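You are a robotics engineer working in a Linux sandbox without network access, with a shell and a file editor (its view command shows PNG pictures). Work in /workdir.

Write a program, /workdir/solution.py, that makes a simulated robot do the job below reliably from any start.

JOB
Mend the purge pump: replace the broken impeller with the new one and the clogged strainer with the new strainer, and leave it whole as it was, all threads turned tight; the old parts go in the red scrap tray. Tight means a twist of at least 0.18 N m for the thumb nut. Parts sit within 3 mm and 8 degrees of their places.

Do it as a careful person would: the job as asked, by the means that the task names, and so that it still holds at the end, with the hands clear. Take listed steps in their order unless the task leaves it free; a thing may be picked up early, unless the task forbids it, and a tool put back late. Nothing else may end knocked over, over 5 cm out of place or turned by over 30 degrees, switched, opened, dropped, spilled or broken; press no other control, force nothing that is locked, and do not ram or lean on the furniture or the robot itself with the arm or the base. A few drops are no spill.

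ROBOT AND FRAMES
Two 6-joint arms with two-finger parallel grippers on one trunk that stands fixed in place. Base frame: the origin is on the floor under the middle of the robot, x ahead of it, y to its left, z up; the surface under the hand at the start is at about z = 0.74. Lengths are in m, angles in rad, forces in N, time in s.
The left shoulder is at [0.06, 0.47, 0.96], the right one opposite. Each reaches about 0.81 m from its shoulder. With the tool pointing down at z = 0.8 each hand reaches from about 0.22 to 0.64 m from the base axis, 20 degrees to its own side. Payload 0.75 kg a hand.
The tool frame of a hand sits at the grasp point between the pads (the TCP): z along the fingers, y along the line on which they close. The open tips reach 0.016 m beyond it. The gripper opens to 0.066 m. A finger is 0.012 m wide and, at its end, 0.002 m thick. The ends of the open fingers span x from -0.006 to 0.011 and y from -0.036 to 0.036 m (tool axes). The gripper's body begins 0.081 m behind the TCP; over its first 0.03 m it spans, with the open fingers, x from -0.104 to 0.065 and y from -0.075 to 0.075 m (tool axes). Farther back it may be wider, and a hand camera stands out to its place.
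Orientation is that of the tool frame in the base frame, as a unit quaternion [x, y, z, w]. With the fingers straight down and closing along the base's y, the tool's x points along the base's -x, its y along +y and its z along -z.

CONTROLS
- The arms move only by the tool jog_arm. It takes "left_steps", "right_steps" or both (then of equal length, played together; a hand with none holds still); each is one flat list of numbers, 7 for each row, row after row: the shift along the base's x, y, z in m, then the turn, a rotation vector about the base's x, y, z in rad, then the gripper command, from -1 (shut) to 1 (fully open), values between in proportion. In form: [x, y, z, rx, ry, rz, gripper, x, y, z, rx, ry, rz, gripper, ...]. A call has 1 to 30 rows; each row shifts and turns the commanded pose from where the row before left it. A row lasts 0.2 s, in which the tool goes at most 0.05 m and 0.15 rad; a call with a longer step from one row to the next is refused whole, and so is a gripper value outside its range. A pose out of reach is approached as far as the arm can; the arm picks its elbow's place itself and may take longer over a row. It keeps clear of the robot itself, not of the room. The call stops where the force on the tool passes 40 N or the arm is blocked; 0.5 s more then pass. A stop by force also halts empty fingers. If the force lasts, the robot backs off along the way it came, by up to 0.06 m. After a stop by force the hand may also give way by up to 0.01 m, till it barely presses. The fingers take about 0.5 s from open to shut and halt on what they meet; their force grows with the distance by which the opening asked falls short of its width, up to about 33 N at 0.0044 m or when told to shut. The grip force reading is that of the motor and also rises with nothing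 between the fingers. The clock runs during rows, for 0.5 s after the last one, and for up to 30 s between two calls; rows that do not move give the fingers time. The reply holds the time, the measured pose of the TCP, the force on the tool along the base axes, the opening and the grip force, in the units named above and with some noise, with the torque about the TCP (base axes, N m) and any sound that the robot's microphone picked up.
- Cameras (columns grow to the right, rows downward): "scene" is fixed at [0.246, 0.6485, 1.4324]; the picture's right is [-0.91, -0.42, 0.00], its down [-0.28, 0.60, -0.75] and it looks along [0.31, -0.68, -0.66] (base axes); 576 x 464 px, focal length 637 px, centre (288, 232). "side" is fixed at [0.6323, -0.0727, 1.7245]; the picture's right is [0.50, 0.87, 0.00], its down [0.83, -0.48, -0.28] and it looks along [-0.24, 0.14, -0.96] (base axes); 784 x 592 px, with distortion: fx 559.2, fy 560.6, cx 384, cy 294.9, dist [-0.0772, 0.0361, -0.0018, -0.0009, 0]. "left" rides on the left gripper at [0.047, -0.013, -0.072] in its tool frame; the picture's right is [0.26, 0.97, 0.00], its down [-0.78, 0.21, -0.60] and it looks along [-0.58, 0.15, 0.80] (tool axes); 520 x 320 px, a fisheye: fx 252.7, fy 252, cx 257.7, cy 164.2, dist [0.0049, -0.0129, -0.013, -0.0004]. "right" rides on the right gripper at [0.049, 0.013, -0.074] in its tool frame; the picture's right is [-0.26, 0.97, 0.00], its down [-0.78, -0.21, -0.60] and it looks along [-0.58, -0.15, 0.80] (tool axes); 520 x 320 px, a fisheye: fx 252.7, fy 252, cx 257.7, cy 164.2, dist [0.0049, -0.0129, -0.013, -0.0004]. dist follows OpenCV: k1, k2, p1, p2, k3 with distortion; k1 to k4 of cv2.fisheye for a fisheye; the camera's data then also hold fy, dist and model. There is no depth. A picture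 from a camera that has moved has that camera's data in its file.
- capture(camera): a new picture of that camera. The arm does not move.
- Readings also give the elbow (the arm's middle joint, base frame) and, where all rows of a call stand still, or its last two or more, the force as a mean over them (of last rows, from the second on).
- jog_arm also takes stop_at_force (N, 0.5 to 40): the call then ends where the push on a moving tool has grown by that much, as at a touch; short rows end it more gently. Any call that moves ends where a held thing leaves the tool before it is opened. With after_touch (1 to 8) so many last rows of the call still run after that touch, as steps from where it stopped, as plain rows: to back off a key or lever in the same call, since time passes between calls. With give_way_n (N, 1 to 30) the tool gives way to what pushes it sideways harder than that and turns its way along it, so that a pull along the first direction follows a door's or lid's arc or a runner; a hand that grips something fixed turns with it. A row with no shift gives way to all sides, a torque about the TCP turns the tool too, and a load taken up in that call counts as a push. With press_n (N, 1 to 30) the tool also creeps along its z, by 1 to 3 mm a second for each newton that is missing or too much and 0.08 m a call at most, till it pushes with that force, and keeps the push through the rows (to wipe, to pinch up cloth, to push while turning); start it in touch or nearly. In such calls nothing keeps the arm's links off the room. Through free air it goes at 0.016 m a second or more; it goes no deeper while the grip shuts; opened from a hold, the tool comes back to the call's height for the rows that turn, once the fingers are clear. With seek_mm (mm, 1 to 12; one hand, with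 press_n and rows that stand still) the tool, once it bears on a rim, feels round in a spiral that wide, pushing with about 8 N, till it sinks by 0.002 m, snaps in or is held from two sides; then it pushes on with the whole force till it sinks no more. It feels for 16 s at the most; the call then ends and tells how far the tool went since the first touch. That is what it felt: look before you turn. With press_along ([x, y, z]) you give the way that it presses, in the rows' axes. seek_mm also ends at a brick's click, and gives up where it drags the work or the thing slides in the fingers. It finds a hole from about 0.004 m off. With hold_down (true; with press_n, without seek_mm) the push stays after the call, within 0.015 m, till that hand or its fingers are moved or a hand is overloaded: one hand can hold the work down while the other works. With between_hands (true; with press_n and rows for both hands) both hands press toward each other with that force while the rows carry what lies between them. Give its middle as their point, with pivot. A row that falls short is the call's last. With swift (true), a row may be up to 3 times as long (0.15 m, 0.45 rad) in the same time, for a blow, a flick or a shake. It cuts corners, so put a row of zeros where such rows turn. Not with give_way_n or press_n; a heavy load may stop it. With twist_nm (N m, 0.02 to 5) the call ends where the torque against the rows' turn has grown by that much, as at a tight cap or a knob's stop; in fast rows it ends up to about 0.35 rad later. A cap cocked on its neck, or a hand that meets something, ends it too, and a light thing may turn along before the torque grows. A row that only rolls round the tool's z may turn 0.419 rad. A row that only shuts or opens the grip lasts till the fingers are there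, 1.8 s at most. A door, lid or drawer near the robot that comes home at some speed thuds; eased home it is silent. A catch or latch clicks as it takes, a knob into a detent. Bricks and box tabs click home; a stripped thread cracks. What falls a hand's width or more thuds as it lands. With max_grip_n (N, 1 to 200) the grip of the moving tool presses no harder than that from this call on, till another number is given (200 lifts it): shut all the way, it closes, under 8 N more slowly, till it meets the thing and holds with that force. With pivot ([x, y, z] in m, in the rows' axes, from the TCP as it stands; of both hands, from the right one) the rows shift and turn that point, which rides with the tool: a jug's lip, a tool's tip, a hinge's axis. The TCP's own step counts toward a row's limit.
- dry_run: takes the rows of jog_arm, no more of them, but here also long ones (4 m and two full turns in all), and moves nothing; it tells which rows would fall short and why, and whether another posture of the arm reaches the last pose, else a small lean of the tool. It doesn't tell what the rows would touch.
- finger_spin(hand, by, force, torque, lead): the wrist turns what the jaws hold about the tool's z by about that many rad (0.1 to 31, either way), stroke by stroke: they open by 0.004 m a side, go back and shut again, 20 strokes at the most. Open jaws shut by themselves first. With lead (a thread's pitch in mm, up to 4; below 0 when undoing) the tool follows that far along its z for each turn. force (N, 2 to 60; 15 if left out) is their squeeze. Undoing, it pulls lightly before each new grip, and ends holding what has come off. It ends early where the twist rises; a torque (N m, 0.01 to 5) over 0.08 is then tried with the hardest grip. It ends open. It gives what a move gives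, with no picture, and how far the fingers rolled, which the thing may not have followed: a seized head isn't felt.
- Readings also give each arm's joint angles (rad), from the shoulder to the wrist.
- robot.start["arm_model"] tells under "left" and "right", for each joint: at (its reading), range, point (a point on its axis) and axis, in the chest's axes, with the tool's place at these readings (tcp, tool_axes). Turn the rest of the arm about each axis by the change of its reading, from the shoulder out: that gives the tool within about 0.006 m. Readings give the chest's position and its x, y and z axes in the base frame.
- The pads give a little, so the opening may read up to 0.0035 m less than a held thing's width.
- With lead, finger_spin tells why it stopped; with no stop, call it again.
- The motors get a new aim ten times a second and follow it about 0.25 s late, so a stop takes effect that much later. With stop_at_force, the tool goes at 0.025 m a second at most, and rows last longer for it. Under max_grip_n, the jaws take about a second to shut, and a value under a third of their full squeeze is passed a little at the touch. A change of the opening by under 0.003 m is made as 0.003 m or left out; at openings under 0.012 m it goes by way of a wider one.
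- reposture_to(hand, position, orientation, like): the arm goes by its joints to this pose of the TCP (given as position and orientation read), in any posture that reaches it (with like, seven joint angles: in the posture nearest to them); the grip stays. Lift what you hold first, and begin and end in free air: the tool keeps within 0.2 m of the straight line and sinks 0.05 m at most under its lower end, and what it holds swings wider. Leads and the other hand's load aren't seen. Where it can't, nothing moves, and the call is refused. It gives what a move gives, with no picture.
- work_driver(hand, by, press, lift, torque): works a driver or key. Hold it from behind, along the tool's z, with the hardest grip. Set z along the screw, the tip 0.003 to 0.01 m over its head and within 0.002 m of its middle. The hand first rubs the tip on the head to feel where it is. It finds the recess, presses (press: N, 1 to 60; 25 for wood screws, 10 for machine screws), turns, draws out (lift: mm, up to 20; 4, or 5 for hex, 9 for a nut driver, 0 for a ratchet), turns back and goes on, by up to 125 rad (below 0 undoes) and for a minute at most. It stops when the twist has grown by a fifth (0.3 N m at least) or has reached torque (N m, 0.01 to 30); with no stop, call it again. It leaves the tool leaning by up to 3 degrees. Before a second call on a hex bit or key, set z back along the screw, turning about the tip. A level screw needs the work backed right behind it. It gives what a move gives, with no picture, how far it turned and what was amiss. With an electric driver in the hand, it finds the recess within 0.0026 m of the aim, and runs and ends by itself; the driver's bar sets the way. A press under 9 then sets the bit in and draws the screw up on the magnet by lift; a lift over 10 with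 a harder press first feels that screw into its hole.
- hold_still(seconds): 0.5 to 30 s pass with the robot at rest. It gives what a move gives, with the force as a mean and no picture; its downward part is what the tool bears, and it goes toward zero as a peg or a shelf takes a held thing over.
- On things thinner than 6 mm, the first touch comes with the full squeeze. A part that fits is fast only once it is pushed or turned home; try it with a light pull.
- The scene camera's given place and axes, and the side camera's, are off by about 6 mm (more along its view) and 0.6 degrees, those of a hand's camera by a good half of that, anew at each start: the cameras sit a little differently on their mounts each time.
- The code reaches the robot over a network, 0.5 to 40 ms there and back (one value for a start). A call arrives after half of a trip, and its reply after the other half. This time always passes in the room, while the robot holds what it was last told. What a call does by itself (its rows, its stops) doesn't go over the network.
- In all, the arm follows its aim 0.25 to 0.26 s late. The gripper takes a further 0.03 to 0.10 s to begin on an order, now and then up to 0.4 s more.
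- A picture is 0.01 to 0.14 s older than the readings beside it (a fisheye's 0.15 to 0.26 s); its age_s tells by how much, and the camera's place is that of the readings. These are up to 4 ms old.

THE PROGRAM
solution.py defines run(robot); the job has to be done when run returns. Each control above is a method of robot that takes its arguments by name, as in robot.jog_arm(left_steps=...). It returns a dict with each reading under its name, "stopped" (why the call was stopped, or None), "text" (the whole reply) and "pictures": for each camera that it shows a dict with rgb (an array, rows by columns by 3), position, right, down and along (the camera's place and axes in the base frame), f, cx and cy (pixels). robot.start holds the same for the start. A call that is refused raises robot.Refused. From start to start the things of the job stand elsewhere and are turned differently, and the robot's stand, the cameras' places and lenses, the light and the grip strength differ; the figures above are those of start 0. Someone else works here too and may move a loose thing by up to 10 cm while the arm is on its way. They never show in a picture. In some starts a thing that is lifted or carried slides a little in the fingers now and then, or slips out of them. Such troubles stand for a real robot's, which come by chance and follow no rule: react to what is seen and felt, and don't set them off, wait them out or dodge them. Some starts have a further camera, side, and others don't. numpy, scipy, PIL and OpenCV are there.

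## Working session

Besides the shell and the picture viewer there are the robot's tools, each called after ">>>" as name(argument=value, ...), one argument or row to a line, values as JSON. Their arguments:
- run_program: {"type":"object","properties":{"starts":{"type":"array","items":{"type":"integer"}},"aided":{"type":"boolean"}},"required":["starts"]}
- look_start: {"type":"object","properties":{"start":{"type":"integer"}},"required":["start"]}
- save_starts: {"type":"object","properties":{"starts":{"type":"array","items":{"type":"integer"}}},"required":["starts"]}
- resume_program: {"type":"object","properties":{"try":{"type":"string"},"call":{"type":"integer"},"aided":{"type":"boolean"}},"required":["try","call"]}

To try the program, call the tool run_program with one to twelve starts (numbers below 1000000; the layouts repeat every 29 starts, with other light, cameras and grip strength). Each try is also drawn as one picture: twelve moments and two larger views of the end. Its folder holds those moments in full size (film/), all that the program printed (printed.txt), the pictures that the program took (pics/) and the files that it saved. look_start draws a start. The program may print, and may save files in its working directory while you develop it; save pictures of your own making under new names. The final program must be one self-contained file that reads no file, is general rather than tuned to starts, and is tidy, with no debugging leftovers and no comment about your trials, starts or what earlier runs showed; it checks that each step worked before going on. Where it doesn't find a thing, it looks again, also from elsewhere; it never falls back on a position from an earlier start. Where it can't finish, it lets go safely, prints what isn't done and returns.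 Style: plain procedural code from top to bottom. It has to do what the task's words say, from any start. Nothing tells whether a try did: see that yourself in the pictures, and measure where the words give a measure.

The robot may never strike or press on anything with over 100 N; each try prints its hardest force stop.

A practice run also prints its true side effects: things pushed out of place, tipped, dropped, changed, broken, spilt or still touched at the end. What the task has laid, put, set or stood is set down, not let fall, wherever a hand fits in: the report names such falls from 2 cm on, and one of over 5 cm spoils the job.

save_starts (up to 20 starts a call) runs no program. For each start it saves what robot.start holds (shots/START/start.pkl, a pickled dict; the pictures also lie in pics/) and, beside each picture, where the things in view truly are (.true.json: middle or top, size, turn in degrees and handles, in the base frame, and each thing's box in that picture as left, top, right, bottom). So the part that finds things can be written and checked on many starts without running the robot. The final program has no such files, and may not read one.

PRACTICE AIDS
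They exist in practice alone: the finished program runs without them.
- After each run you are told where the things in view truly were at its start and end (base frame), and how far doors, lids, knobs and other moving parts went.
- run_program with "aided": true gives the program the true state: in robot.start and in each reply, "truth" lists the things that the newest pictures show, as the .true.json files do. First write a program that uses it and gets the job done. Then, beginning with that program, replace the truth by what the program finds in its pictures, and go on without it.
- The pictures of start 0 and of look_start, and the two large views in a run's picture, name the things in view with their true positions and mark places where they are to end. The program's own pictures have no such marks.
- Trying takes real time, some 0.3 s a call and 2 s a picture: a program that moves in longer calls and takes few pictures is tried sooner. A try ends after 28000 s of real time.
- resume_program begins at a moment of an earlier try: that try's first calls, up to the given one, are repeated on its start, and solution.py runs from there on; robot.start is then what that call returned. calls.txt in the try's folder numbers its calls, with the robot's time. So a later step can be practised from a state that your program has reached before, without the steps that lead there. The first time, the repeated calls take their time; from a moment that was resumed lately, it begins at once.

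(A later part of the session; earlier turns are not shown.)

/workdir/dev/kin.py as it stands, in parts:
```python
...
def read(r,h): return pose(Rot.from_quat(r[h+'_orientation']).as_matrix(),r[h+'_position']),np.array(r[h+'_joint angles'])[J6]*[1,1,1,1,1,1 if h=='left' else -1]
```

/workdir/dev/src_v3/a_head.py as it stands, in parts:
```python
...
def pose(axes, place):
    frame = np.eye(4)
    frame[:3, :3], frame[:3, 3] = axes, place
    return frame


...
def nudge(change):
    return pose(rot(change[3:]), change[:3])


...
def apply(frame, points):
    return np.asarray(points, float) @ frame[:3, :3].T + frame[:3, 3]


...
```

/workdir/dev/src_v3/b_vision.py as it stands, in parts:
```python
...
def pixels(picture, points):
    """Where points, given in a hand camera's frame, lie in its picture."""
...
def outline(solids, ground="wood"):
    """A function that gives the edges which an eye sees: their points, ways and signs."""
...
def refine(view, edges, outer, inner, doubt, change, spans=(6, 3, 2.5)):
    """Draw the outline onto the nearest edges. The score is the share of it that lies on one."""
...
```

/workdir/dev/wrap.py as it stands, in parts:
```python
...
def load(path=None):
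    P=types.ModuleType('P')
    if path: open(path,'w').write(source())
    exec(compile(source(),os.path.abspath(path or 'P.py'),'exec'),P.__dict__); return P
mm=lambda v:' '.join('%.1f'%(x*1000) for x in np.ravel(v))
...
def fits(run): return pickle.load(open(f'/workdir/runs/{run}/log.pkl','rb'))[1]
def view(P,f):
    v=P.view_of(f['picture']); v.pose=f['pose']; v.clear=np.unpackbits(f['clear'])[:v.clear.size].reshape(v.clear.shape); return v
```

```bash
cd /workdir; cat > dev/studv.py <<'E'
import sys; sys.path.insert(0,'/workdir/dev')
from wrap import *
import re
P=load(); tiles=[]
for run in ['019_start%d'%k for k in (0,9,12,16,19,20,23,27)]:
    F=fits(run); txt=open(f'/workdir/runs/{run}/out.txt').read().split('\n')
    marks={l.split()[1]:int(l.split()[2]) for l in txt if l.startswith('MARK')}
    row=[]
    for a,b in (('10','11'),('11','12')):
        fs=[f for f in F if f['who']=='see_pump' and marks[a]<f['n']<marks[b]][:2]
        for f in fs:
            v=view(P,f); x=-0.066 if a=='10' else 0.066
            u=P.pixels(v.picture,P.apply(P.inv(v.pose)@f['T'],[x,0,0.081]))
            im=(255*(v.picture['rgb']/255.)**.75).astype(np.uint8); k=4
            M=np.array([[k,0,120-k*u[0]],[0,k,120-k*u[1]]]); t=cv2.warpAffine(im,M,(240,240),flags=cv2.INTER_CUBIC)
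            for z in (0.074,0.0885):
                w=P.pixels(v.picture,P.apply(P.inv(v.pose)@f['T'],[x,0,z])); w=M@[*w,1]; cv2.circle(t,(int(w[0]),int(w[1])),1,(255,0,0),-1)
            row.append(t)
    tiles.append(np.hstack(row))
im=np.hstack([np.vstack(tiles[:4]),np.vstack(tiles[4:])])
cv2.imwrite('/workdir/dev/stud.png',im[...,::-1])
E
python3 dev/studv.py; for k in 0 9 12 16 19 20 23 27; do echo "== $k"; awk '/STEP fit the new strainer/,0' runs/019_start$k/out.txt | awk '/ seen foot/{s=$0} / nut tip/||/STEP fit the cover/{if(s)print substr(s,1,70); s=""}'; done
```

```text
== 0
  378 seen foot 1.2 0.0 0.9 tilt 6.1 -54.6 yaw 0 defl 0 23 0 3 3 0 w 2
  649 seen foot -0.9 -2.2 6.9 tilt 35.5 27.0 yaw 0 defl 0 24 -1 -3 -5 
  757 seen foot 0.2 0.1 6.0 tilt -33.5 52.6 yaw 0 defl 0 22 2 3 -10 0 
== 9
  436 seen foot -0.5 1.0 1.5 tilt -11.1 2.3 yaw 6 defl 0 24 0 -4 -4 0 
  460 seen foot 0.8 -0.4 6.2 tilt 5.5 8.7 yaw 0 defl 0 22 0 3 -6 0 w 2
  578 seen foot 0.3 0.6 4.6 tilt -3.3 7.0 yaw 0 defl 0 19 0 4 -6 0 w 2
== 12
  436 seen foot 1.1 1.1 0.2 tilt 0.8 -4.9 yaw 0 defl 0 22 0 4 3 0 w 26
  490 seen foot -0.3 -1.2 5.9 tilt 2.1 -9.9 yaw 0 defl 0 22 0 -5 -9 0 
  600 seen foot -0.3 0.4 5.6 tilt -5.7 9.8 yaw 0 defl 0 23 0 -3 -4 0 w
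== 16
  379 seen foot 0.5 1.0 -0.2 tilt -0.8 2.5 yaw -1 defl 0 21 0 -4 -3 0 
  417 seen foot 0.3 -0.8 5.7 tilt -5.4 -12.9 yaw 0 defl 0 22 0 -1 -7 0
  518 seen foot -0.7 -1.2 5.9 tilt -11.4 -3.3 yaw 0 defl 0 22 0 -9 -7 
== 19
  367 seen foot -1.1 0.9 0.1 tilt 0.2 -3.1 yaw 3 defl 0 22 1 -9 -11 0 
  406 seen foot -0.7 -1.0 6.2 tilt 34.6 28.3 yaw 0 defl 0 25 0 0 -6 0 
  517 seen foot 0.2 0.5 4.4 tilt 2.1 13.7 yaw 0 defl 0 18 0 5 -7 -2 w 
== 20
  450 seen foot 1.5 0.6 1.8 tilt -7.6 17.9 yaw -3 defl 0 23 0 0 -2 -2 
  477 seen foot 0.1 -0.9 5.6 tilt 34.2 27.5 yaw 0 defl 0 23 0 0 -10 0 
  602 seen foot -0.8 -0.3 5.6 tilt -44.4 36.8 yaw 0 defl 0 22 0 -10 -4
== 23
  427 seen foot -0.5 1.0 0.0 tilt 6.2 1.2 yaw 0 defl 1 23 0 1 4 -2 w 3
  456 seen foot -0.5 -1.3 6.1 tilt 24.1 2.6 yaw 0 defl 0 23 0 -5 -5 0 
  562 seen foot 0.6 0.3 4.5 tilt 0.3 9.8 yaw 0 defl 0 20 0 3 -8 0 w 25
== 27
  414 seen foot -1.2 0.9 0.3 tilt -2.1 -4.3 yaw 1 defl 0 19 7 -5 -9 0 
  440 seen foot 1.0 -1.1 6.4 tilt 23.0 2.4 yaw 0 defl 0 20 9 -7 -14 0 
  569 seen foot 0.2 -1.0 5.3 tilt -0.7 -3.4 yaw 0 defl 0 20 0 -5 -8 0 
```

View /workdir/dev/stud.png

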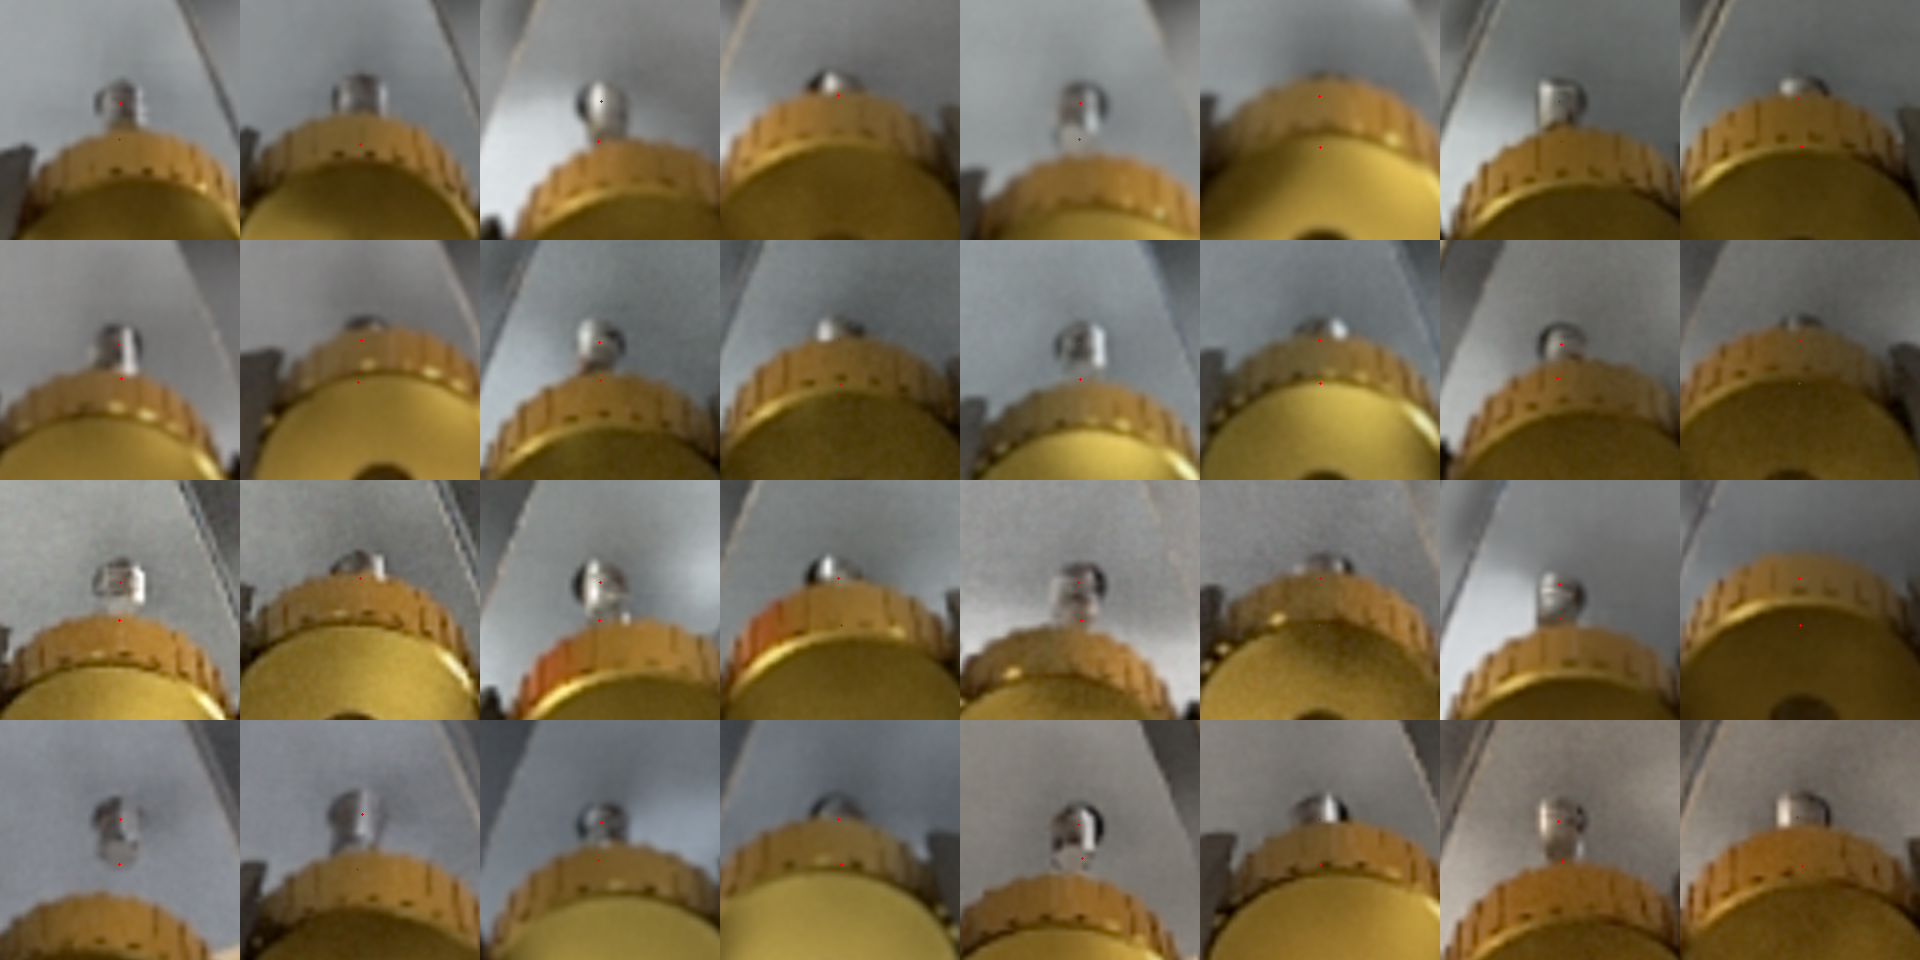

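```bash
cd /workdir; grep -n "def without" -A22 src/a_head.py src/b_vision.py | cut -d- -f3- | head -60; grep -n "PAINT = " -B3 -A30 src/b_vision.py | cut -c1-140
```

```text
src/b_vision.py:31:def without(view, frame, hulls):
    """The view, less what these convex hulls cover of it."""
    covered = np.zeros_like(view.clear)
    for hull in hulls:
        points = apply(inv(view.pose) @ frame, hull)
        if points[:, 2].min() > 0:
            corners = np.round(pixels(view.picture, points)).astype(np.int32)
            cv2.fillConvexPoly(covered, cv2.convexHull(corners), 1)
    covered = cv2.dilate(covered, np.ones((7, 7), np.uint8))
    return SimpleNamespace(**{**vars(view), "clear": view.clear * (1 - covered)})


def snap(hand):
    view = view_of(job.robot.capture(camera=hand)["pictures"][hand])
    view.pose, view.wood = tool(hand) @ mount(hand), arms[hand].wood
    return without(view, view.pose @ inv(arms[hand].mount), finger_hulls(width(hand)))


# ---------------------------------------------------------------- shapes

# The ranges of brightness and of warmth; where two do not overlap, their edge has a known sign.
PAINT = {
    "any": (0, 255, -2, 2), "dark": (0, 39, -2, 2), "well": (0, 49, -2, 2),
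49-# ---------------------------------------------------------------- shapes
50-
51-# The ranges of brightness and of warmth; where two do not overlap, their edge has a known sign.
52:PAINT = {
53-    "any": (0, 255, -2, 2), "dark": (0, 39, -2, 2), "well": (0, 49, -2, 2),
54-    "wood": (90, 255, 0.25, 0.7), "plate": (10, 85, -0.12, 0.1), "steel": (0, 255, -0.1, 0.3),
55-    "blue": (10, 110, -0.7, -0.13), "deck": (50, 170, -0.7, -0.13), "flank": (10, 49, -0.7, -0.13),
56-    "grey": (75, 220, -0.25, 0.03), "shade": (30, 74, -0.2, 0.2),
57-    "brass": (40, 255, 0.1, 2), "knurl": (20, 200, 0.4, 2), "red": (20, 89, 0.8, 2),
58-    "white": (171, 255, -0.1, 0.2), "ivory": (40, 170, -0.1, 0.6),
59-    "brown": (40, 89, 0.1, 2), "grime": (20, 89, 0.1, 2),
60-}
61-
62-
63-def box(x, y, half_x, half_y, low, high, top="any", side="any", lines="tbv"):
64-    """An upright solid. The lines that show are those at its top, its bottom, or vertical."""
65-    return SimpleNamespace(round=False, middle=np.array([x, y]), half=np.array([half_x, half_y]),
66-                           low=low, high=high, top=top, side=side, lines=lines)
67-
68-
69-def drum(x, radius, low, high, top="any", side="any", lines="tbv"):
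70-    solid = box(x, 0, radius, radius, low, high, top, side, lines)
71-    solid.round = True
72-    return solid
73-
74-
75-def hole(x, radius, height, paint="dark"):
76-    return drum(x, radius, height - 0.002, height + 1e-5, paint, paint, "t")
77-
78-
79-def shifted(solids, x, z):
80-    return [SimpleNamespace(**{**vars(solid), "middle": solid.middle + [x, 0],
81-                               "low": solid.low + z, "high": solid.high + z}) for solid in solids]
82-
```

```bash
cd /workdir; cat > dev/studb.py <<'E'
import sys; sys.path.insert(0,'/workdir/dev')
from wrap import *
from types import SimpleNamespace as S
P=load()
def mv(sol,d=(0,0),lines=None): return [S(**{**vars(s),'middle':s.middle+d,'lines':s.lines if lines is None else lines}) for s in sol]
def fit(v,sol,T,doubt,piv,ground='wood'):
    pr=v,P.outline(sol,ground),P.inv(v.pose)@piv,P.inv(piv)@T,np.array(doubt)
    r=P.refine(*pr,np.zeros(6),(4,3,2.5)); return piv@P.nudge(r.change)@P.inv(piv)@T,r.score
R=[]
for k in (0,9,12,16,19,20,23,27):
    run='019_start%d'%k
    F=fits(run); txt=open(f'/workdir/runs/{run}/out.txt').read().split('\n')
    marks={l.split()[1]:int(l.split()[2]) for l in txt if l.startswith('MARK')}
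    seen=[l.split() for l in txt if ' seen foot' in l]
    c=[s for s in seen if int(s[0])<marks['10']][-1]; off=np.array([float(c[3]),float(c[4])])/1000
    for a,b,x in (('2','3',-.066),('3','4',.066),('10','11',-.066),('11','12',.066)):
        ns=[f for f in F if f['who']=='see_nut' and marks[a]<f['n']<marks[b]]
        out=[]
        for g in ns[:4]:
            f=[f for f in F if f['who']=='see_pump' and f['n']==g['n']][-1]; v=view(P,f); sol=f['solids']
            N0=v.pose@P.inv(g['pose'])@g['T']
            N=fit(v,P.NUT,N0,[.002,.002,.002,.002,.002,1e-6],N0,'any')[0]
            o=off if int(a)>5 else 0*off
            row=[]
            for s in (sol, sol[:8]+mv(sol[8:13],o)+sol[13:], sol[:8]+mv(sol[8:13],lines='')+sol[13:]):
                s=[q if abs(q.middle[0]-x)>1e-4 or q.low<.075 else mv([q],lines='')[0] for q in s]
                T,sc=fit(v,s,f['T'],f['doubt'],f['pivot']); row+=list((P.inv(T)@N)[:2,3]-[x,0])
            out.append(row)
        out=np.array(out); R.append(out.mean(0))
        print(k,a,'off',mm(o),'| A',mm(out.mean(0)[:2]),'| B',mm(out.mean(0)[2:4]),'| C',mm(out.mean(0)[4:]),'| sd',mm(out.std(0)))
R=np.array(R).reshape(8,4,6); print((R.mean(0)*1000).round(2)); print((R.std(0)*1000).round(2))
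E
python3 dev/studb.py
```

```text
0 2 off 0.0 0.0 | A 0.0 -0.3 | B 0.0 -0.3 | C -0.0 -0.0 | sd 0.0 0.0 0.0 0.0 0.0 0.0
0 3 off 0.0 0.0 | A -0.5 1.1 | B -0.5 1.1 | C -0.2 0.5 | sd 0.2 0.2 0.2 0.2 0.0 0.1
0 10 off 1.2 0.0 | A -0.4 0.2 | B 0.4 0.2 | C -0.0 0.1 | sd 0.1 0.8 0.4 0.8 0.0 0.2
0 11 off 1.2 0.0 | A -0.5 0.5 | B -0.6 0.7 | C -0.4 0.5 | sd 0.2 0.1 0.0 0.1 0.1 0.1
9 2 off -0.0 0.0 | A 0.6 -0.2 | B 0.6 -0.2 | C 0.0 -0.1 | sd 0.1 0.1 0.1 0.1 0.0 0.0
9 3 off -0.0 0.0 | A -0.2 0.3 | B -0.2 0.3 | C -0.0 0.3 | sd 0.3 0.5 0.3 0.5 0.1 0.0
9 10 off -0.5 1.0 | A 1.0 0.0 | B 0.7 0.4 | C 0.5 -0.0 | sd 0.2 0.3 0.1 0.1 0.3 0.1
9 11 off -0.5 1.0 | A 0.3 0.5 | B -0.1 0.3 | C -0.3 0.4 | sd 0.0 0.0 0.0 0.0 0.0 0.1
12 2 off 0.0 0.0 | A 0.5 -0.5 | B 0.5 -0.5 | C 0.2 -0.2 | sd 0.2 0.1 0.2 0.1 0.1 0.0
12 3 off 0.0 0.0 | A -0.3 -0.2 | B -0.3 -0.2 | C -0.3 0.1 | sd 0.1 0.0 0.1 0.0 0.0 0.0
12 10 off 1.1 1.1 | A -0.4 -0.2 | B 0.4 -0.4 | C 0.2 -0.2 | sd 0.1 0.8 0.0 0.2 0.1 0.3
12 11 off 1.1 1.1 | A -0.2 0.2 | B -0.4 -0.0 | C -0.2 0.2 | sd 0.2 0.1 0.1 0.2 0.1 0.1
16 2 off 0.0 0.0 | A 0.6 -0.3 | B 0.6 -0.3 | C 0.3 -0.0 | sd 0.0 0.0 0.0 0.0 0.0 0.0
16 3 off 0.0 0.0 | A -0.2 -0.4 | B -0.2 -0.4 | C -0.3 0.1 | sd 0.1 0.1 0.1 0.1 0.1 0.1
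16 10 off 0.5 1.0 | A 0.0 -1.0 | B 0.4 -0.2 | C 0.2 0.0 | sd 0.1 0.1 0.0 0.1 0.0 0.0
16 11 off 0.5 1.0 | A -1.2 0.1 | B -0.4 -0.1 | C -0.5 0.2 | sd 0.1 0.0 0.1 0.1 0.1 0.1
19 2 off -0.0 0.0 | A 0.1 -0.3 | B 0.1 -0.3 | C 0.0 -0.1 | sd 0.1 0.1 0.1 0.1 0.1 0.1
19 3 off -0.0 0.0 | A -0.2 -0.3 | B -0.2 -0.3 | C -0.4 0.2 | sd 0.1 0.1 0.1 0.1 0.0 0.0
19 10 off -1.1 0.9 | A -0.2 -0.3 | B 0.1 0.1 | C -0.1 -0.0 | sd 0.7 0.5 0.1 0.1 0.2 0.1
19 11 off -1.1 0.9 | A 0.2 0.5 | B -0.3 -0.0 | C -0.2 0.3 | sd 0.1 0.1 0.1 0.1 0.0 0.1
20 2 off 0.0 0.0 | A 0.7 -0.2 | B 0.7 -0.2 | C 0.6 -0.2 | sd 0.0 0.0 0.0 0.0 0.0 0.0
20 3 off 0.0 0.0 | A -0.4 -0.2 | B -0.4 -0.2 | C -0.2 -0.1 | sd 0.3 0.1 0.3 0.1 0.2 0.1
20 10 off 1.5 0.6 | A 0.7 -0.8 | B 0.7 -0.4 | C 0.6 -0.2 | sd 0.1 0.1 0.1 0.0 0.3 0.2
20 11 off 1.5 0.6 | A -1.1 -0.0 | B 0.4 0.1 | C -0.2 0.0 | sd 0.1 0.3 0.0 0.1 0.5 0.1
23 2 off -0.0 0.0 | A 0.1 -0.2 | B 0.1 -0.2 | C 0.1 0.2 | sd 0.0 0.1 0.0 0.1 0.0 0.2
23 3 off -0.0 0.0 | A -0.5 1.1 | B -0.5 1.1 | C -0.1 0.5 | sd 0.1 0.1 0.1 0.1 0.0 0.1
23 10 off -0.5 1.0 | A -0.1 0.6 | B 0.3 -0.3 | C 0.1 0.2 | sd 0.1 0.1 0.2 0.0 0.0 0.0
23 11 off -0.5 1.0 | A 0.4 0.4 | B -0.0 1.0 | C -0.3 0.5 | sd 0.0 0.1 0.0 0.0 0.1 0.0
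27 2 off -0.0 0.0 | A 0.5 -0.5 | B 0.5 -0.5 | C 0.3 -0.2 | sd 0.0 0.1 0.0 0.1 0.1 0.1
27 3 off -0.0 0.0 | A -0.3 -0.3 | B -0.3 -0.3 | C -0.3 0.1 | sd 0.2 0.1 0.2 0.1 0.1 0.0
27 10 off -1.2 0.9 | A 1.2 -1.3 | B 0.0 -0.5 | C 0.5 -0.7 | sd 0.0 0.1 0.1 0.1 0.4 0.1
27 11 off -1.2 0.9 | A 0.2 0.3 | B -0.1 -0.3 | C -0.1 0.2 | sd 0.1 0.2 0.1 0.1 0.0 0.1
[[ 0.39 -0.33  0.39 -0.33  0.19 -0.06]
 [-0.33  0.14 -0.33  0.14 -0.23  0.22]
 [ 0.22 -0.35  0.38 -0.14  0.23 -0.11]
 [-0.23  0.29 -0.19  0.19 -0.28  0.29]]
[[0.24 0.11 0.24 0.11 0.18 0.13]
 [0.12 0.58 0.12 0.58 0.1  0.19]
 [0.61 0.61 0.24 0.3  0.22 0.24]
 [0.58 0.19 0.3  0.41 0.12 0.15]]
```

```bash
cd /workdir; cat > dev/studc.py <<'E'
exec(open('/workdir/dev/studb.py').read().split('R=[]')[0])
import re
for k in (0,9,12,16,19,20,23,27):
    run='019_start%d'%k
    F=fits(run); txt=open(f'/workdir/runs/{run}/out.txt').read().split('\n')
    marks={l.split()[1]:int(l.split()[2]) for l in txt if l.startswith('MARK')}
    seen=[l.split() for l in txt if ' seen foot' in l and int(l.split()[0])>marks['10']]
    print('==',k)
    for s_ in seen:
        n=int(s_[0]); x=-.066 if n<marks['11'] else .066
        f=[f for f in F if f['who']=='see_pump' and f['n']==n][-1]; g=[f for f in F if f['who']=='look' and f['n']==n][-1]
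        v=view(P,f); sol=f['solids']; s=sol[:8]+mv(sol[8:],lines='')
        T,sc=fit(v,s,f['T'],f['doubt'],f['pivot']); N=g['T']; tool=f['pivot']
        H=P.inv(tool)@N; R=P.inv(T)@N
        disc=P.apply(R,[0,0,.0165])-[x,0,0]
        print(n,'L' if x<0 else 'R','A',*s_[3:6],'| C foot',mm(R[:3,3]-[x,0,.074]),'disc',mm(disc[:2]),'tilt',mm(R[:2,2]),'inhand',mm(H[:2,2]),'sc %.2f'%sc)
E
python3 dev/studc.py
```

```text
== 0
401 L A -0.0 0.7 11.2 | C foot 0.5 0.7 11.9 disc 0.9 1.1 tilt 25.7 29.4 inhand -8.2 -6.9 sc 0.82
408 L A 0.2 0.9 11.3 | C foot 0.4 0.7 11.5 disc 0.4 0.9 tilt 4.2 11.6 inhand -18.3 -6.2 sc 0.86
414 L A 0.7 -0.2 11.8 | C foot 1.1 0.6 12.6 disc 1.2 0.7 tilt 5.0 2.8 inhand -19.5 -6.9 sc 0.85
424 L A 1.8 -0.1 12.8 | C foot 2.4 0.8 13.7 disc 2.5 1.0 tilt 9.4 11.9 inhand -26.5 -7.1 sc 0.83
430 L A 0.3 -0.3 11.7 | C foot 0.7 0.6 12.5 disc 1.0 0.9 tilt 23.5 19.7 inhand -37.3 -8.4 sc 0.84
437 L A 1.0 -0.2 12.1 | C foot 1.5 0.7 13.0 disc 1.8 1.0 tilt 20.4 21.1 inhand -36.8 -8.5 sc 0.85
445 L A 0.2 0.4 12.1 | C foot 0.8 1.3 13.1 disc 1.6 2.0 tilt 49.7 41.4 inhand -68.3 -8.4 sc 0.82
453 L A 0.2 -1.1 12.1 | C foot 0.4 -0.3 12.6 disc 0.9 0.3 tilt 29.5 32.1 inhand -119.2 -6.9 sc 0.82
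459 L A 3.0 0.9 14.2 | C foot 3.2 1.8 14.8 disc 3.2 1.9 tilt -0.5 4.1 inhand -134.9 -3.7 sc 0.82
465 L A 0.0 0.9 14.6 | C foot 0.2 1.8 15.2 disc 0.5 2.0 tilt 15.5 9.6 inhand -135.8 -0.3 sc 0.84
475 L A -0.1 -1.1 12.9 | C foot 0.0 -0.2 13.4 disc 0.3 0.2 tilt 19.7 24.7 inhand -139.8 1.9 sc 0.83
482 L A 0.7 0.6 14.2 | C foot 0.8 1.5 14.8 disc 1.2 1.9 tilt 19.6 24.3 inhand -144.3 4.6 sc 0.82
495 L A 0.1 -0.8 13.2 | C foot 0.3 0.0 13.7 disc 0.5 0.1 tilt 11.6 7.9 inhand -140.7 8.5 sc 0.83
500 L A 0.1 -1.7 12.6 | C foot 0.2 -1.0 13.2 disc 0.6 -0.8 tilt 20.3 12.0 inhand -152.2 12.8 sc 0.82
505 L A 2.0 0.2 14.6 | C foot 2.2 1.1 15.1 disc 2.4 1.2 tilt 12.4 5.9 inhand -158.2 17.3 sc 0.83
511 L A 2.0 1.2 14.5 | C foot 2.2 2.0 15.1 disc 2.3 2.1 tilt 5.6 4.9 inhand -157.0 21.7 sc 0.82
520 L A 0.3 -1.1 12.9 | C foot 0.5 -0.3 13.5 disc 0.8 -0.1 tilt 16.8 12.7 inhand -158.2 24.1 sc 0.80
530 L A 1.5 0.3 14.4 | C foot 1.7 1.2 15.0 disc 2.0 1.3 tilt 18.6 10.8 inhand -167.6 21.1 sc 0.80
536 L A 0.7 1.0 14.4 | C foot 0.8 1.8 14.9 disc 1.3 1.9 tilt 27.1 6.0 inhand -169.6 21.2 sc 0.80
542 L A 0.2 -1.1 13.0 | C foot 0.4 -0.3 13.6 disc 1.0 -0.1 tilt 34.8 15.4 inhand -173.1 20.9 sc 0.80
551 L A 1.8 0.3 14.4 | C foot 1.7 1.3 14.7 disc 2.2 1.3 tilt 28.2 1.9 inhand -174.4 19.3 sc 0.79
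559 L A 0.5 1.4 14.6 | C foot 0.7 2.3 15.2 disc 0.7 2.3 tilt 3.4 0.1 inhand -174.7 19.1 sc 0.81
568 L A 2.4 0.1 14.5 | C foot 2.5 1.0 15.2 disc 2.4 1.1 tilt -6.6 5.9 inhand -173.9 21.5 sc 0.81
574 L A 1.4 2.0 14.6 | C foot 1.5 2.8 15.3 disc 1.6 2.8 tilt 2.1 0.4 inhand -177.2 20.8 sc 0.83
588 L A 0.7 -0.5 14.0 | C foot 0.9 0.4 14.7 disc 1.1 0.6 tilt 17.7 13.2 inhand -184.1 21.3 sc 0.81
594 L A 0.3 0.4 14.6 | C foot 0.5 1.4 15.3 disc 0.9 1.6 tilt 23.5 15.6 inhand -191.2 21.7 sc 0.81
604 L A 0.1 -1.9 12.8 | C foot 0.2 -1.0 13.3 disc 0.6 -0.7 tilt 21.1 18.5 inhand -191.1 21.5 sc 0.80
614 L A 2.7 1.6 14.7 | C foot 2.9 2.4 15.4 disc 2.9 2.4 tilt 3.3 -0.9 inhand -194.7 21.4 sc 0.80
620 L A 0.5 0.3 14.7 | C foot 0.6 1.1 15.3 disc 0.9 1.2 tilt 15.6 5.2 inhand -194.1 21.7 sc 0.80
630 L A 2.1 0.7 14.6 | C foot 2.2 1.5 15.3 disc 2.4 1.6 tilt 11.5 5.3 inhand -194.3 21.7 sc 0.81
638 L A 1.0 1.1 14.7 | C foot 1.2 2.0 15.4 disc 1.4 2.1 tilt 16.9 8.1 inhand -196.2 20.6 sc 0.80
649 L A -0.9 -2.2 6.9 | C foot -0.9 -1.5 7.5 disc -0.2 -1.0 tilt 37.6 34.4 inhand -217.3 24.6 sc 0.81
757 R A 0.2 0.1 6.0 | C foot 0.2 0.0 5.9 disc -0.4 0.9 tilt -33.3 51.7 inhand -101.6 -3.0 sc 0.88
== 9
460 L A 0.8 -0.4 6.2 | C foot 0.7 -0.3 7.0 disc 0.8 -0.2 tilt 4.8 9.4 inhand 8.5 -0.7 sc 0.72
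570 R A -0.6 1.5 11.1 | C foot -1.1 1.8 11.7 disc -1.5 2.3 tilt -25.6 32.0 inhand -22.0 4.0 sc 0.78
578 R A 0.3 0.6 4.6 | C foot -0.1 0.7 5.1 disc -0.2 0.8 tilt -7.6 8.8 inhand -7.3 3.6 sc 0.85
== 12
462 L A 0.3 -0.7 12.0 | C foot 1.0 -0.2 13.0 disc 1.2 -0.1 tilt 13.2 8.6 inhand -2.7 -3.1 sc 0.71
471 L A 0.4 0.2 12.8 | C foot 1.0 0.6 13.7 disc 1.4 0.8 tilt 20.3 10.4 inhand -10.8 -5.6 sc 0.72
476 L A 1.7 0.1 12.7 | C foot 1.7 0.7 14.0 disc 2.5 1.3 tilt 48.5 36.4 inhand -43.9 -6.1 sc 0.73
483 L A 0.8 -0.6 11.8 | C foot 1.3 0.0 12.8 disc 1.6 0.5 tilt 21.3 28.2 inhand -81.1 -6.3 sc 0.78
490 L A -0.3 -1.2 5.9 | C foot -0.1 -0.6 6.8 disc 0.0 -0.7 tilt 6.0 -3.6 inhand -77.6 -8.7 sc 0.84
600 R A -0.3 0.4 5.6 | C foot -0.4 0.5 5.6 disc -0.5 0.7 tilt -6.4 11.8 inhand 33.2 5.2 sc 0.90
== 16
402 L A 0.7 0.2 12.2 | C foot 0.7 0.9 12.9 disc 0.6 0.9 tilt -9.7 -3.5 inhand -20.3 -3.1 sc 0.84
408 L A 1.5 1.7 13.4 | C foot 1.6 2.4 14.0 disc 1.3 2.1 tilt -18.0 -16.8 inhand -13.3 -4.8 sc 0.82
417 L A 0.3 -0.8 5.7 | C foot 0.4 -0.2 6.1 disc 0.3 -0.2 tilt -4.0 -5.1 inhand -19.9 -7.2 sc 0.83
518 R A -0.7 -1.2 5.9 | C foot -0.6 -0.3 7.4 disc -0.8 -0.2 tilt -9.9 5.4 inhand 16.5 5.7 sc 0.80
== 19
392 L A 0.5 -0.1 12.6 | C foot 0.4 0.2 12.5 disc 0.5 0.3 tilt 5.1 3.8 inhand 3.1 -5.2 sc 0.66
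397 L A 1.6 0.4 13.3 | C foot 1.7 0.6 13.6 disc 1.8 0.7 tilt 9.1 1.4 inhand -1.8 -4.9 sc 0.63
406 L A -0.7 -1.0 6.2 | C foot -0.7 -0.7 6.4 disc -0.1 -0.2 tilt 34.5 31.3 inhand -34.2 -1.5 sc 0.67
517 R A 0.2 0.5 4.4 | C foot -0.2 0.4 5.2 disc -0.3 0.7 tilt -3.5 14.2 inhand 45.0 3.7 sc 0.87
== 20
477 L A 0.1 -0.9 5.6 | C foot 0.2 -0.6 7.5 disc 0.8 -0.2 tilt 34.3 28.2 inhand -21.0 -3.9 sc 0.71
602 R A -0.8 -0.3 5.6 | C foot -0.7 -0.1 6.3 disc -1.4 0.5 tilt -44.2 39.2 inhand -21.8 8.1 sc 0.83
== 23
456 L A -0.5 -1.3 6.1 | C foot -0.3 -0.4 6.9 disc 0.2 -0.2 tilt 27.1 12.5 inhand -20.9 -6.5 sc 0.85
556 R A -0.1 0.9 12.0 | C foot -0.7 1.3 12.0 disc -0.8 1.5 tilt -6.9 14.0 inhand 11.0 4.9 sc 0.80
562 R A 0.6 0.3 4.5 | C foot 0.4 0.6 4.9 disc 0.4 0.8 tilt -2.2 15.5 inhand 21.0 6.7 sc 0.81
== 27
440 L A 1.0 -1.1 6.4 | C foot 0.8 -0.7 7.2 disc 1.2 -0.6 tilt 21.7 5.9 inhand 29.3 -8.9 sc 0.74
561 R A -0.5 0.0 11.1 | C foot -0.8 1.1 11.6 disc -0.9 1.4 tilt -6.1 15.8 inhand -21.1 5.8 sc 0.80
569 R A 0.2 -1.0 5.3 | C foot -0.0 0.1 5.8 disc -0.1 0.2 tilt -4.5 8.1 inhand -26.2 6.2 sc 0.82
```

```bash
cd /workdir; ls runs/019_start9 | head -30; grep -il -E "slip|slid" runs/*/*.txt | head -20; grep -h -i -E "slip|slid |left the|leaves" runs/*/*.txt | cut -c1-300 | sort | uniq -c | head -20
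```

```text
P.py
calls.txt
film
film.png
log.pkl
out.txt
pics
printed.txt
solution.py
state_1.pkl
state_10.pkl
state_11.pkl
state_12.pkl
state_13.pkl
state_2.pkl
state_3.pkl
state_4.pkl
state_5.pkl
state_6.pkl
state_7.pkl
state_8.pkl
state_9.pkl
runs/019_start0/out.txt
runs/019_start12/out.txt
runs/019_start16/out.txt
runs/019_start19/out.txt
runs/019_start20/out.txt
runs/019_start23/out.txt
runs/019_start27/out.txt
runs/019_start9/out.txt
      1    107 turned 144.0 tool [-65.7  11.4 110.5] q5 -1.265 defl [0 0 0 0 0 0] w 0.0 24.0 F [2.4, -1.4, -1.0] M -0.06 stopped in row 5 (left hand): the held thing left the tool; the commanded pose is now the measured one 
      1    284 turned 416.8 tool [-69.6  10.6 108.4] q5 -0.803 defl [0 0 0 0 0 0] w 0.0 24.3 F [2.2, 1.6, -0.3] M -0.05 stopped in row 6 (left hand): the held thing left the tool; the commanded pose is now the measured one 
      1    32 turned 79.5 tool [ 47.  -18.3 100.3] q5 -1.26 defl [0 0 0 0 0 0] w 0.0 26.0 F [3.0, 2.0, 0.2] M 0.03 stopped in row 4 (right hand): the held thing left the tool; the commanded pose is now the measured one 
      1   ! 170 stopped in row 3 (left hand): the held thing left the tool; the commanded pose is now the measured one ['stopped in row 3 (left hand): the held thing left the tool; the commanded pose is now the measured one']
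      1   ! 179 stopped in row 3 (right hand): the held thing left the tool; the commanded pose is now the measured one ['stopped in row 3 (right hand): the held thing left the tool; the commanded pose is now the measured one']
      1   ! 232 stopped in row 4 (right hand): the held thing left the tool; the commanded pose is now the measured one ['stopped in row 4 (right hand): the held thing left the tool; the commanded pose is now the measured one']
      1   ! 243 stopped in row 3 (right hand): the held thing left the tool; the commanded pose is now the measured one ['stopped in row 3 (right hand): the held thing left the tool; the commanded pose is now the measured one']
      1   ! 244 stopped in row 3 (left hand): the held thing left the tool; the commanded pose is now the measured one ['stopped in row 3 (left hand): the held thing left the tool; the commanded pose is now the measured one']
      1   ! 255 stopped in row 3 (right hand): the held thing left the tool; the commanded pose is now the measured one ['stopped in row 3 (right hand): the held thing left the tool; the commanded pose is now the measured one']
      1   ! 269 stopped in row 7 (right hand): the held thing left the tool; the commanded pose is now the measured one ['stopped in row 7 (right hand): the held thing left the tool; the commanded pose is now the measured one']
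      1   ! 271 stopped in row 3 (left hand): the held thing left the tool; the commanded pose is now the measured one ['stopped in row 3 (left hand): the held thing left the tool; the commanded pose is now the measured one']
      1   ! 288 stopped in row 6 (right hand): the held thing left the tool; the commanded pose is now the measured one ['stopped in row 6 (right hand): the held thing left the tool; the commanded pose is now the measured one']
      1   ! 299 stopped in row 3 (left hand): the held thing left the tool; the commanded pose is now the measured one ['stopped in row 3 (left hand): the held thing left the tool; the commanded pose is now the measured one']
      1   ! 319 stopped in row 6 (right hand): the held thing left the tool; the commanded pose is now the measured one ['stopped in row 6 (right hand): the held thing left the tool; the commanded pose is now the measured one']
      1   ! 332 stopped in row 3 (right hand): the held thing left the tool; the commanded pose is now the measured one ['stopped in row 3 (right hand): the held thing left the tool; the commanded pose is now the measured one']
      1   ! 387 stopped in row 3 (left hand): the held thing left the tool; the commanded pose is now the measured one ['stopped in row 3 (left hand): the held thing left the tool; the commanded pose is now the measured one']
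      1   ! 404 stopped in row 3 (right hand): the held thing left the tool; the commanded pose is now the measured one ['stopped in row 3 (right hand): the held thing left the tool; the commanded pose is now the measured one']
      1   ! 477 stopped in row 3 (right hand): the held thing left the tool; the commanded pose is now the measured one ['stopped in row 3 (right hand): the held thing left the tool; the commanded pose is now the measured one']
      1 P.Trouble: the right arm stopped: stopped in row 4 (right hand): the held thing left the tool; the commanded pose is now the measured one
      2 P.Trouble: the right arm stopped: stopped in row 6 (right hand): the held thing left the tool; the commanded pose is now the measured one
```

```bash
cd /workdir; for f in $(grep -l "held thing left" runs/01*/out.txt); do echo "== $f"; grep -B2 -A2 "^  !.*held thing left" $f | cut -c1-130 | head -12; done | head -120
```

```text
== runs/014_start1/out.txt
  318 seen foot 0.3 -0.2 6.2 tilt 8.1 -10.9 yaw 0 defl -1 25 -5 3 -2 0 w 24.4 Fz 1.3 M 0.01
MARK onright 318 t 476.4 | body 370 5 793 y-51 t0; new impel 424 198 762 y-109 t0; new strai 370 170 763 y-175 t0; pump cove 370 4
  ! 319 stopped in row 6 (right hand): the held thing left the tool; the commanded pose is now the measured one ['stopped in row 6
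Traceback (most recent call last):
  File "/workdir/dev/wrap.py", line 56, in probe
== runs/014_start10/out.txt
  268 seen foot 0.1 0.2 5.7 tilt -8.2 3.6 yaw 0 defl 0 21 2 3 -6 0 w 24.4 Fz 7.1 M -0.01
MARK onright 268 t 406.9 | body 422 -1 793 y-83 t0; new impel 513 152 762 y-34 t0; new strai 370 146 763 y112 t0; pump cove 422 0 
  ! 269 stopped in row 7 (right hand): the held thing left the tool; the commanded pose is now the measured one ['stopped in row 7
Traceback (most recent call last):
  File "/workdir/dev/wrap.py", line 56, in probe
== runs/014_start3/out.txt
   fit 228 find 0.79 d -0.2 -0.2 -0.4 | 0 -1 0 at 301.2 -193.1 748.4
   fit 231 see_held 0.76 d 0.4 0.1 0.7 | 2 -4 0 at 301.1 -193.2 760.2
  ! 232 stopped in row 4 (right hand): the held thing left the tool; the commanded pose is now the measured one ['stopped in row 4
       ~~~~~~~~^^^^^^^^^^^
  File "/workdir/runs/014_start3/P.py", line 912, in fit_in
== runs/014_start6/out.txt
  287 seen foot -0.2 0.4 5.5 tilt -8.7 8.6 yaw 0 defl 1 21 0 1 -6 -2 w 24.8 Fz 8.5 M 0.02
MARK onright 287 t 446.0 | body 416 -13 793 y-101 t0; new impel 466 199 762 y-133 t0; new strai 303 188 763 y35 t0; pump cove 416 
  ! 288 stopped in row 6 (right hand): the held thing left the tool; the commanded pose is now the measured one ['stopped in row 6
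Traceback (most recent call last):
  File "/workdir/dev/wrap.py", line 56, in probe
== runs/017_start3/out.txt
  ! 240 stopped in row 6 (right hand): the torque grew by the amount asked; the commanded pose is now the measured one ['stopped i
  240 stroke tip 66.1 0.3 85.6 defl 0 22 6 0 0 0 w 24.3 Fz 1.4 M -0.24 0.98
  ! 243 stopped in row 3 (right hand): the held thing left the tool; the commanded pose is now the measured one ['stopped in row 3
Trouble trying to on: the right arm stopped in row 3 (right hand): the held thing left the tool; the commanded pose is now the mea
   fit 248 see_pump 0.67 d 0.3 0.3 0.7 | -1 1 -2 at 383.8 0.1 749.7
== runs/018_start20/out.txt
  173 nut tip 71.5 -4.2 83.2 defl 2 0 2 -5 -7 -7 w 33.9 Fz -2.2 M 0.0 rise 0.0 seen 0.0
  178 stroke tip 74.8 4.2 82.9 defl 14 0 2 8 -19 -29 w 17.9 Fz 1.0 M 0.24
  ! 179 stopped in row 3 (right hand): the held thing left the tool; the commanded pose is now the measured one ['stopped in row 3
Trouble trying to test: the right arm stopped in row 3 (right hand): the held thing left the tool; the commanded pose is now the m
   fit 186 see_pump 0.74 d 9.2 11.4 0.7 | 0 3 1 at 423.5 -21.7 749.7
--
  251 nut tip 65.2 1.3 83.2 defl 0 1 1 4 1 4 w 34.7 Fz 0.6 M -0.01 rise 0.0 seen 0.0
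  254 stroke tip 71.4 0.9 82.8 defl 7 2 -5 3 -9 -19 w 23.5 Fz 2.3 M 0.11
  ! 255 stopped in row 3 (right hand): the held thing left the tool; the commanded pose is now the measured one ['stopped in row 3
Trouble trying to test: the right arm stopped in row 3 (right hand): the held thing left the tool; the commanded pose is now the m
   fit 262 see_pump 0.73 d 10.5 10.4 0.6 | -1 3 -1 at 432.8 -11.8 749.6
--
== runs/018_start27/out.txt
   true 399 94 832 y-113 t0 | 400 28 793 y-90 t0
  169 stroke tip -74.0 1.5 84.0 defl 12 3 -5 4 -14 -57 w 20.9 Fz 4.6 M 0.45
  ! 170 stopped in row 3 (left hand): the held thing left the tool; the commanded pose is now the measured one ['stopped in row 3 
Trouble trying to test: the left arm stopped in row 3 (left hand): the held thing left the tool; the commanded pose is now the mea
   fit 177 see_pump 0.74 d -0.1 -1.2 0.5 | 0 -2 4 at 400.2 28.9 749.5
--
   true 401 91 832 y-111 t0 | 401 25 793 y-90 t0
  243 stroke tip -72.5 3.3 82.0 defl 12 3 -7 3 -8 -38 w 22.0 Fz 5.4 M 0.36
  ! 244 stopped in row 3 (left hand): the held thing left the tool; the commanded pose is now the measured one ['stopped in row 3 
Trouble trying to test: the left arm stopped in row 3 (left hand): the held thing left the tool; the commanded pose is now the mea
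   fit 251 see_pump 0.74 d 0.5 -1.0 -0.2 | 1 -1 8 at 402.1 27.8 748.8
--
```

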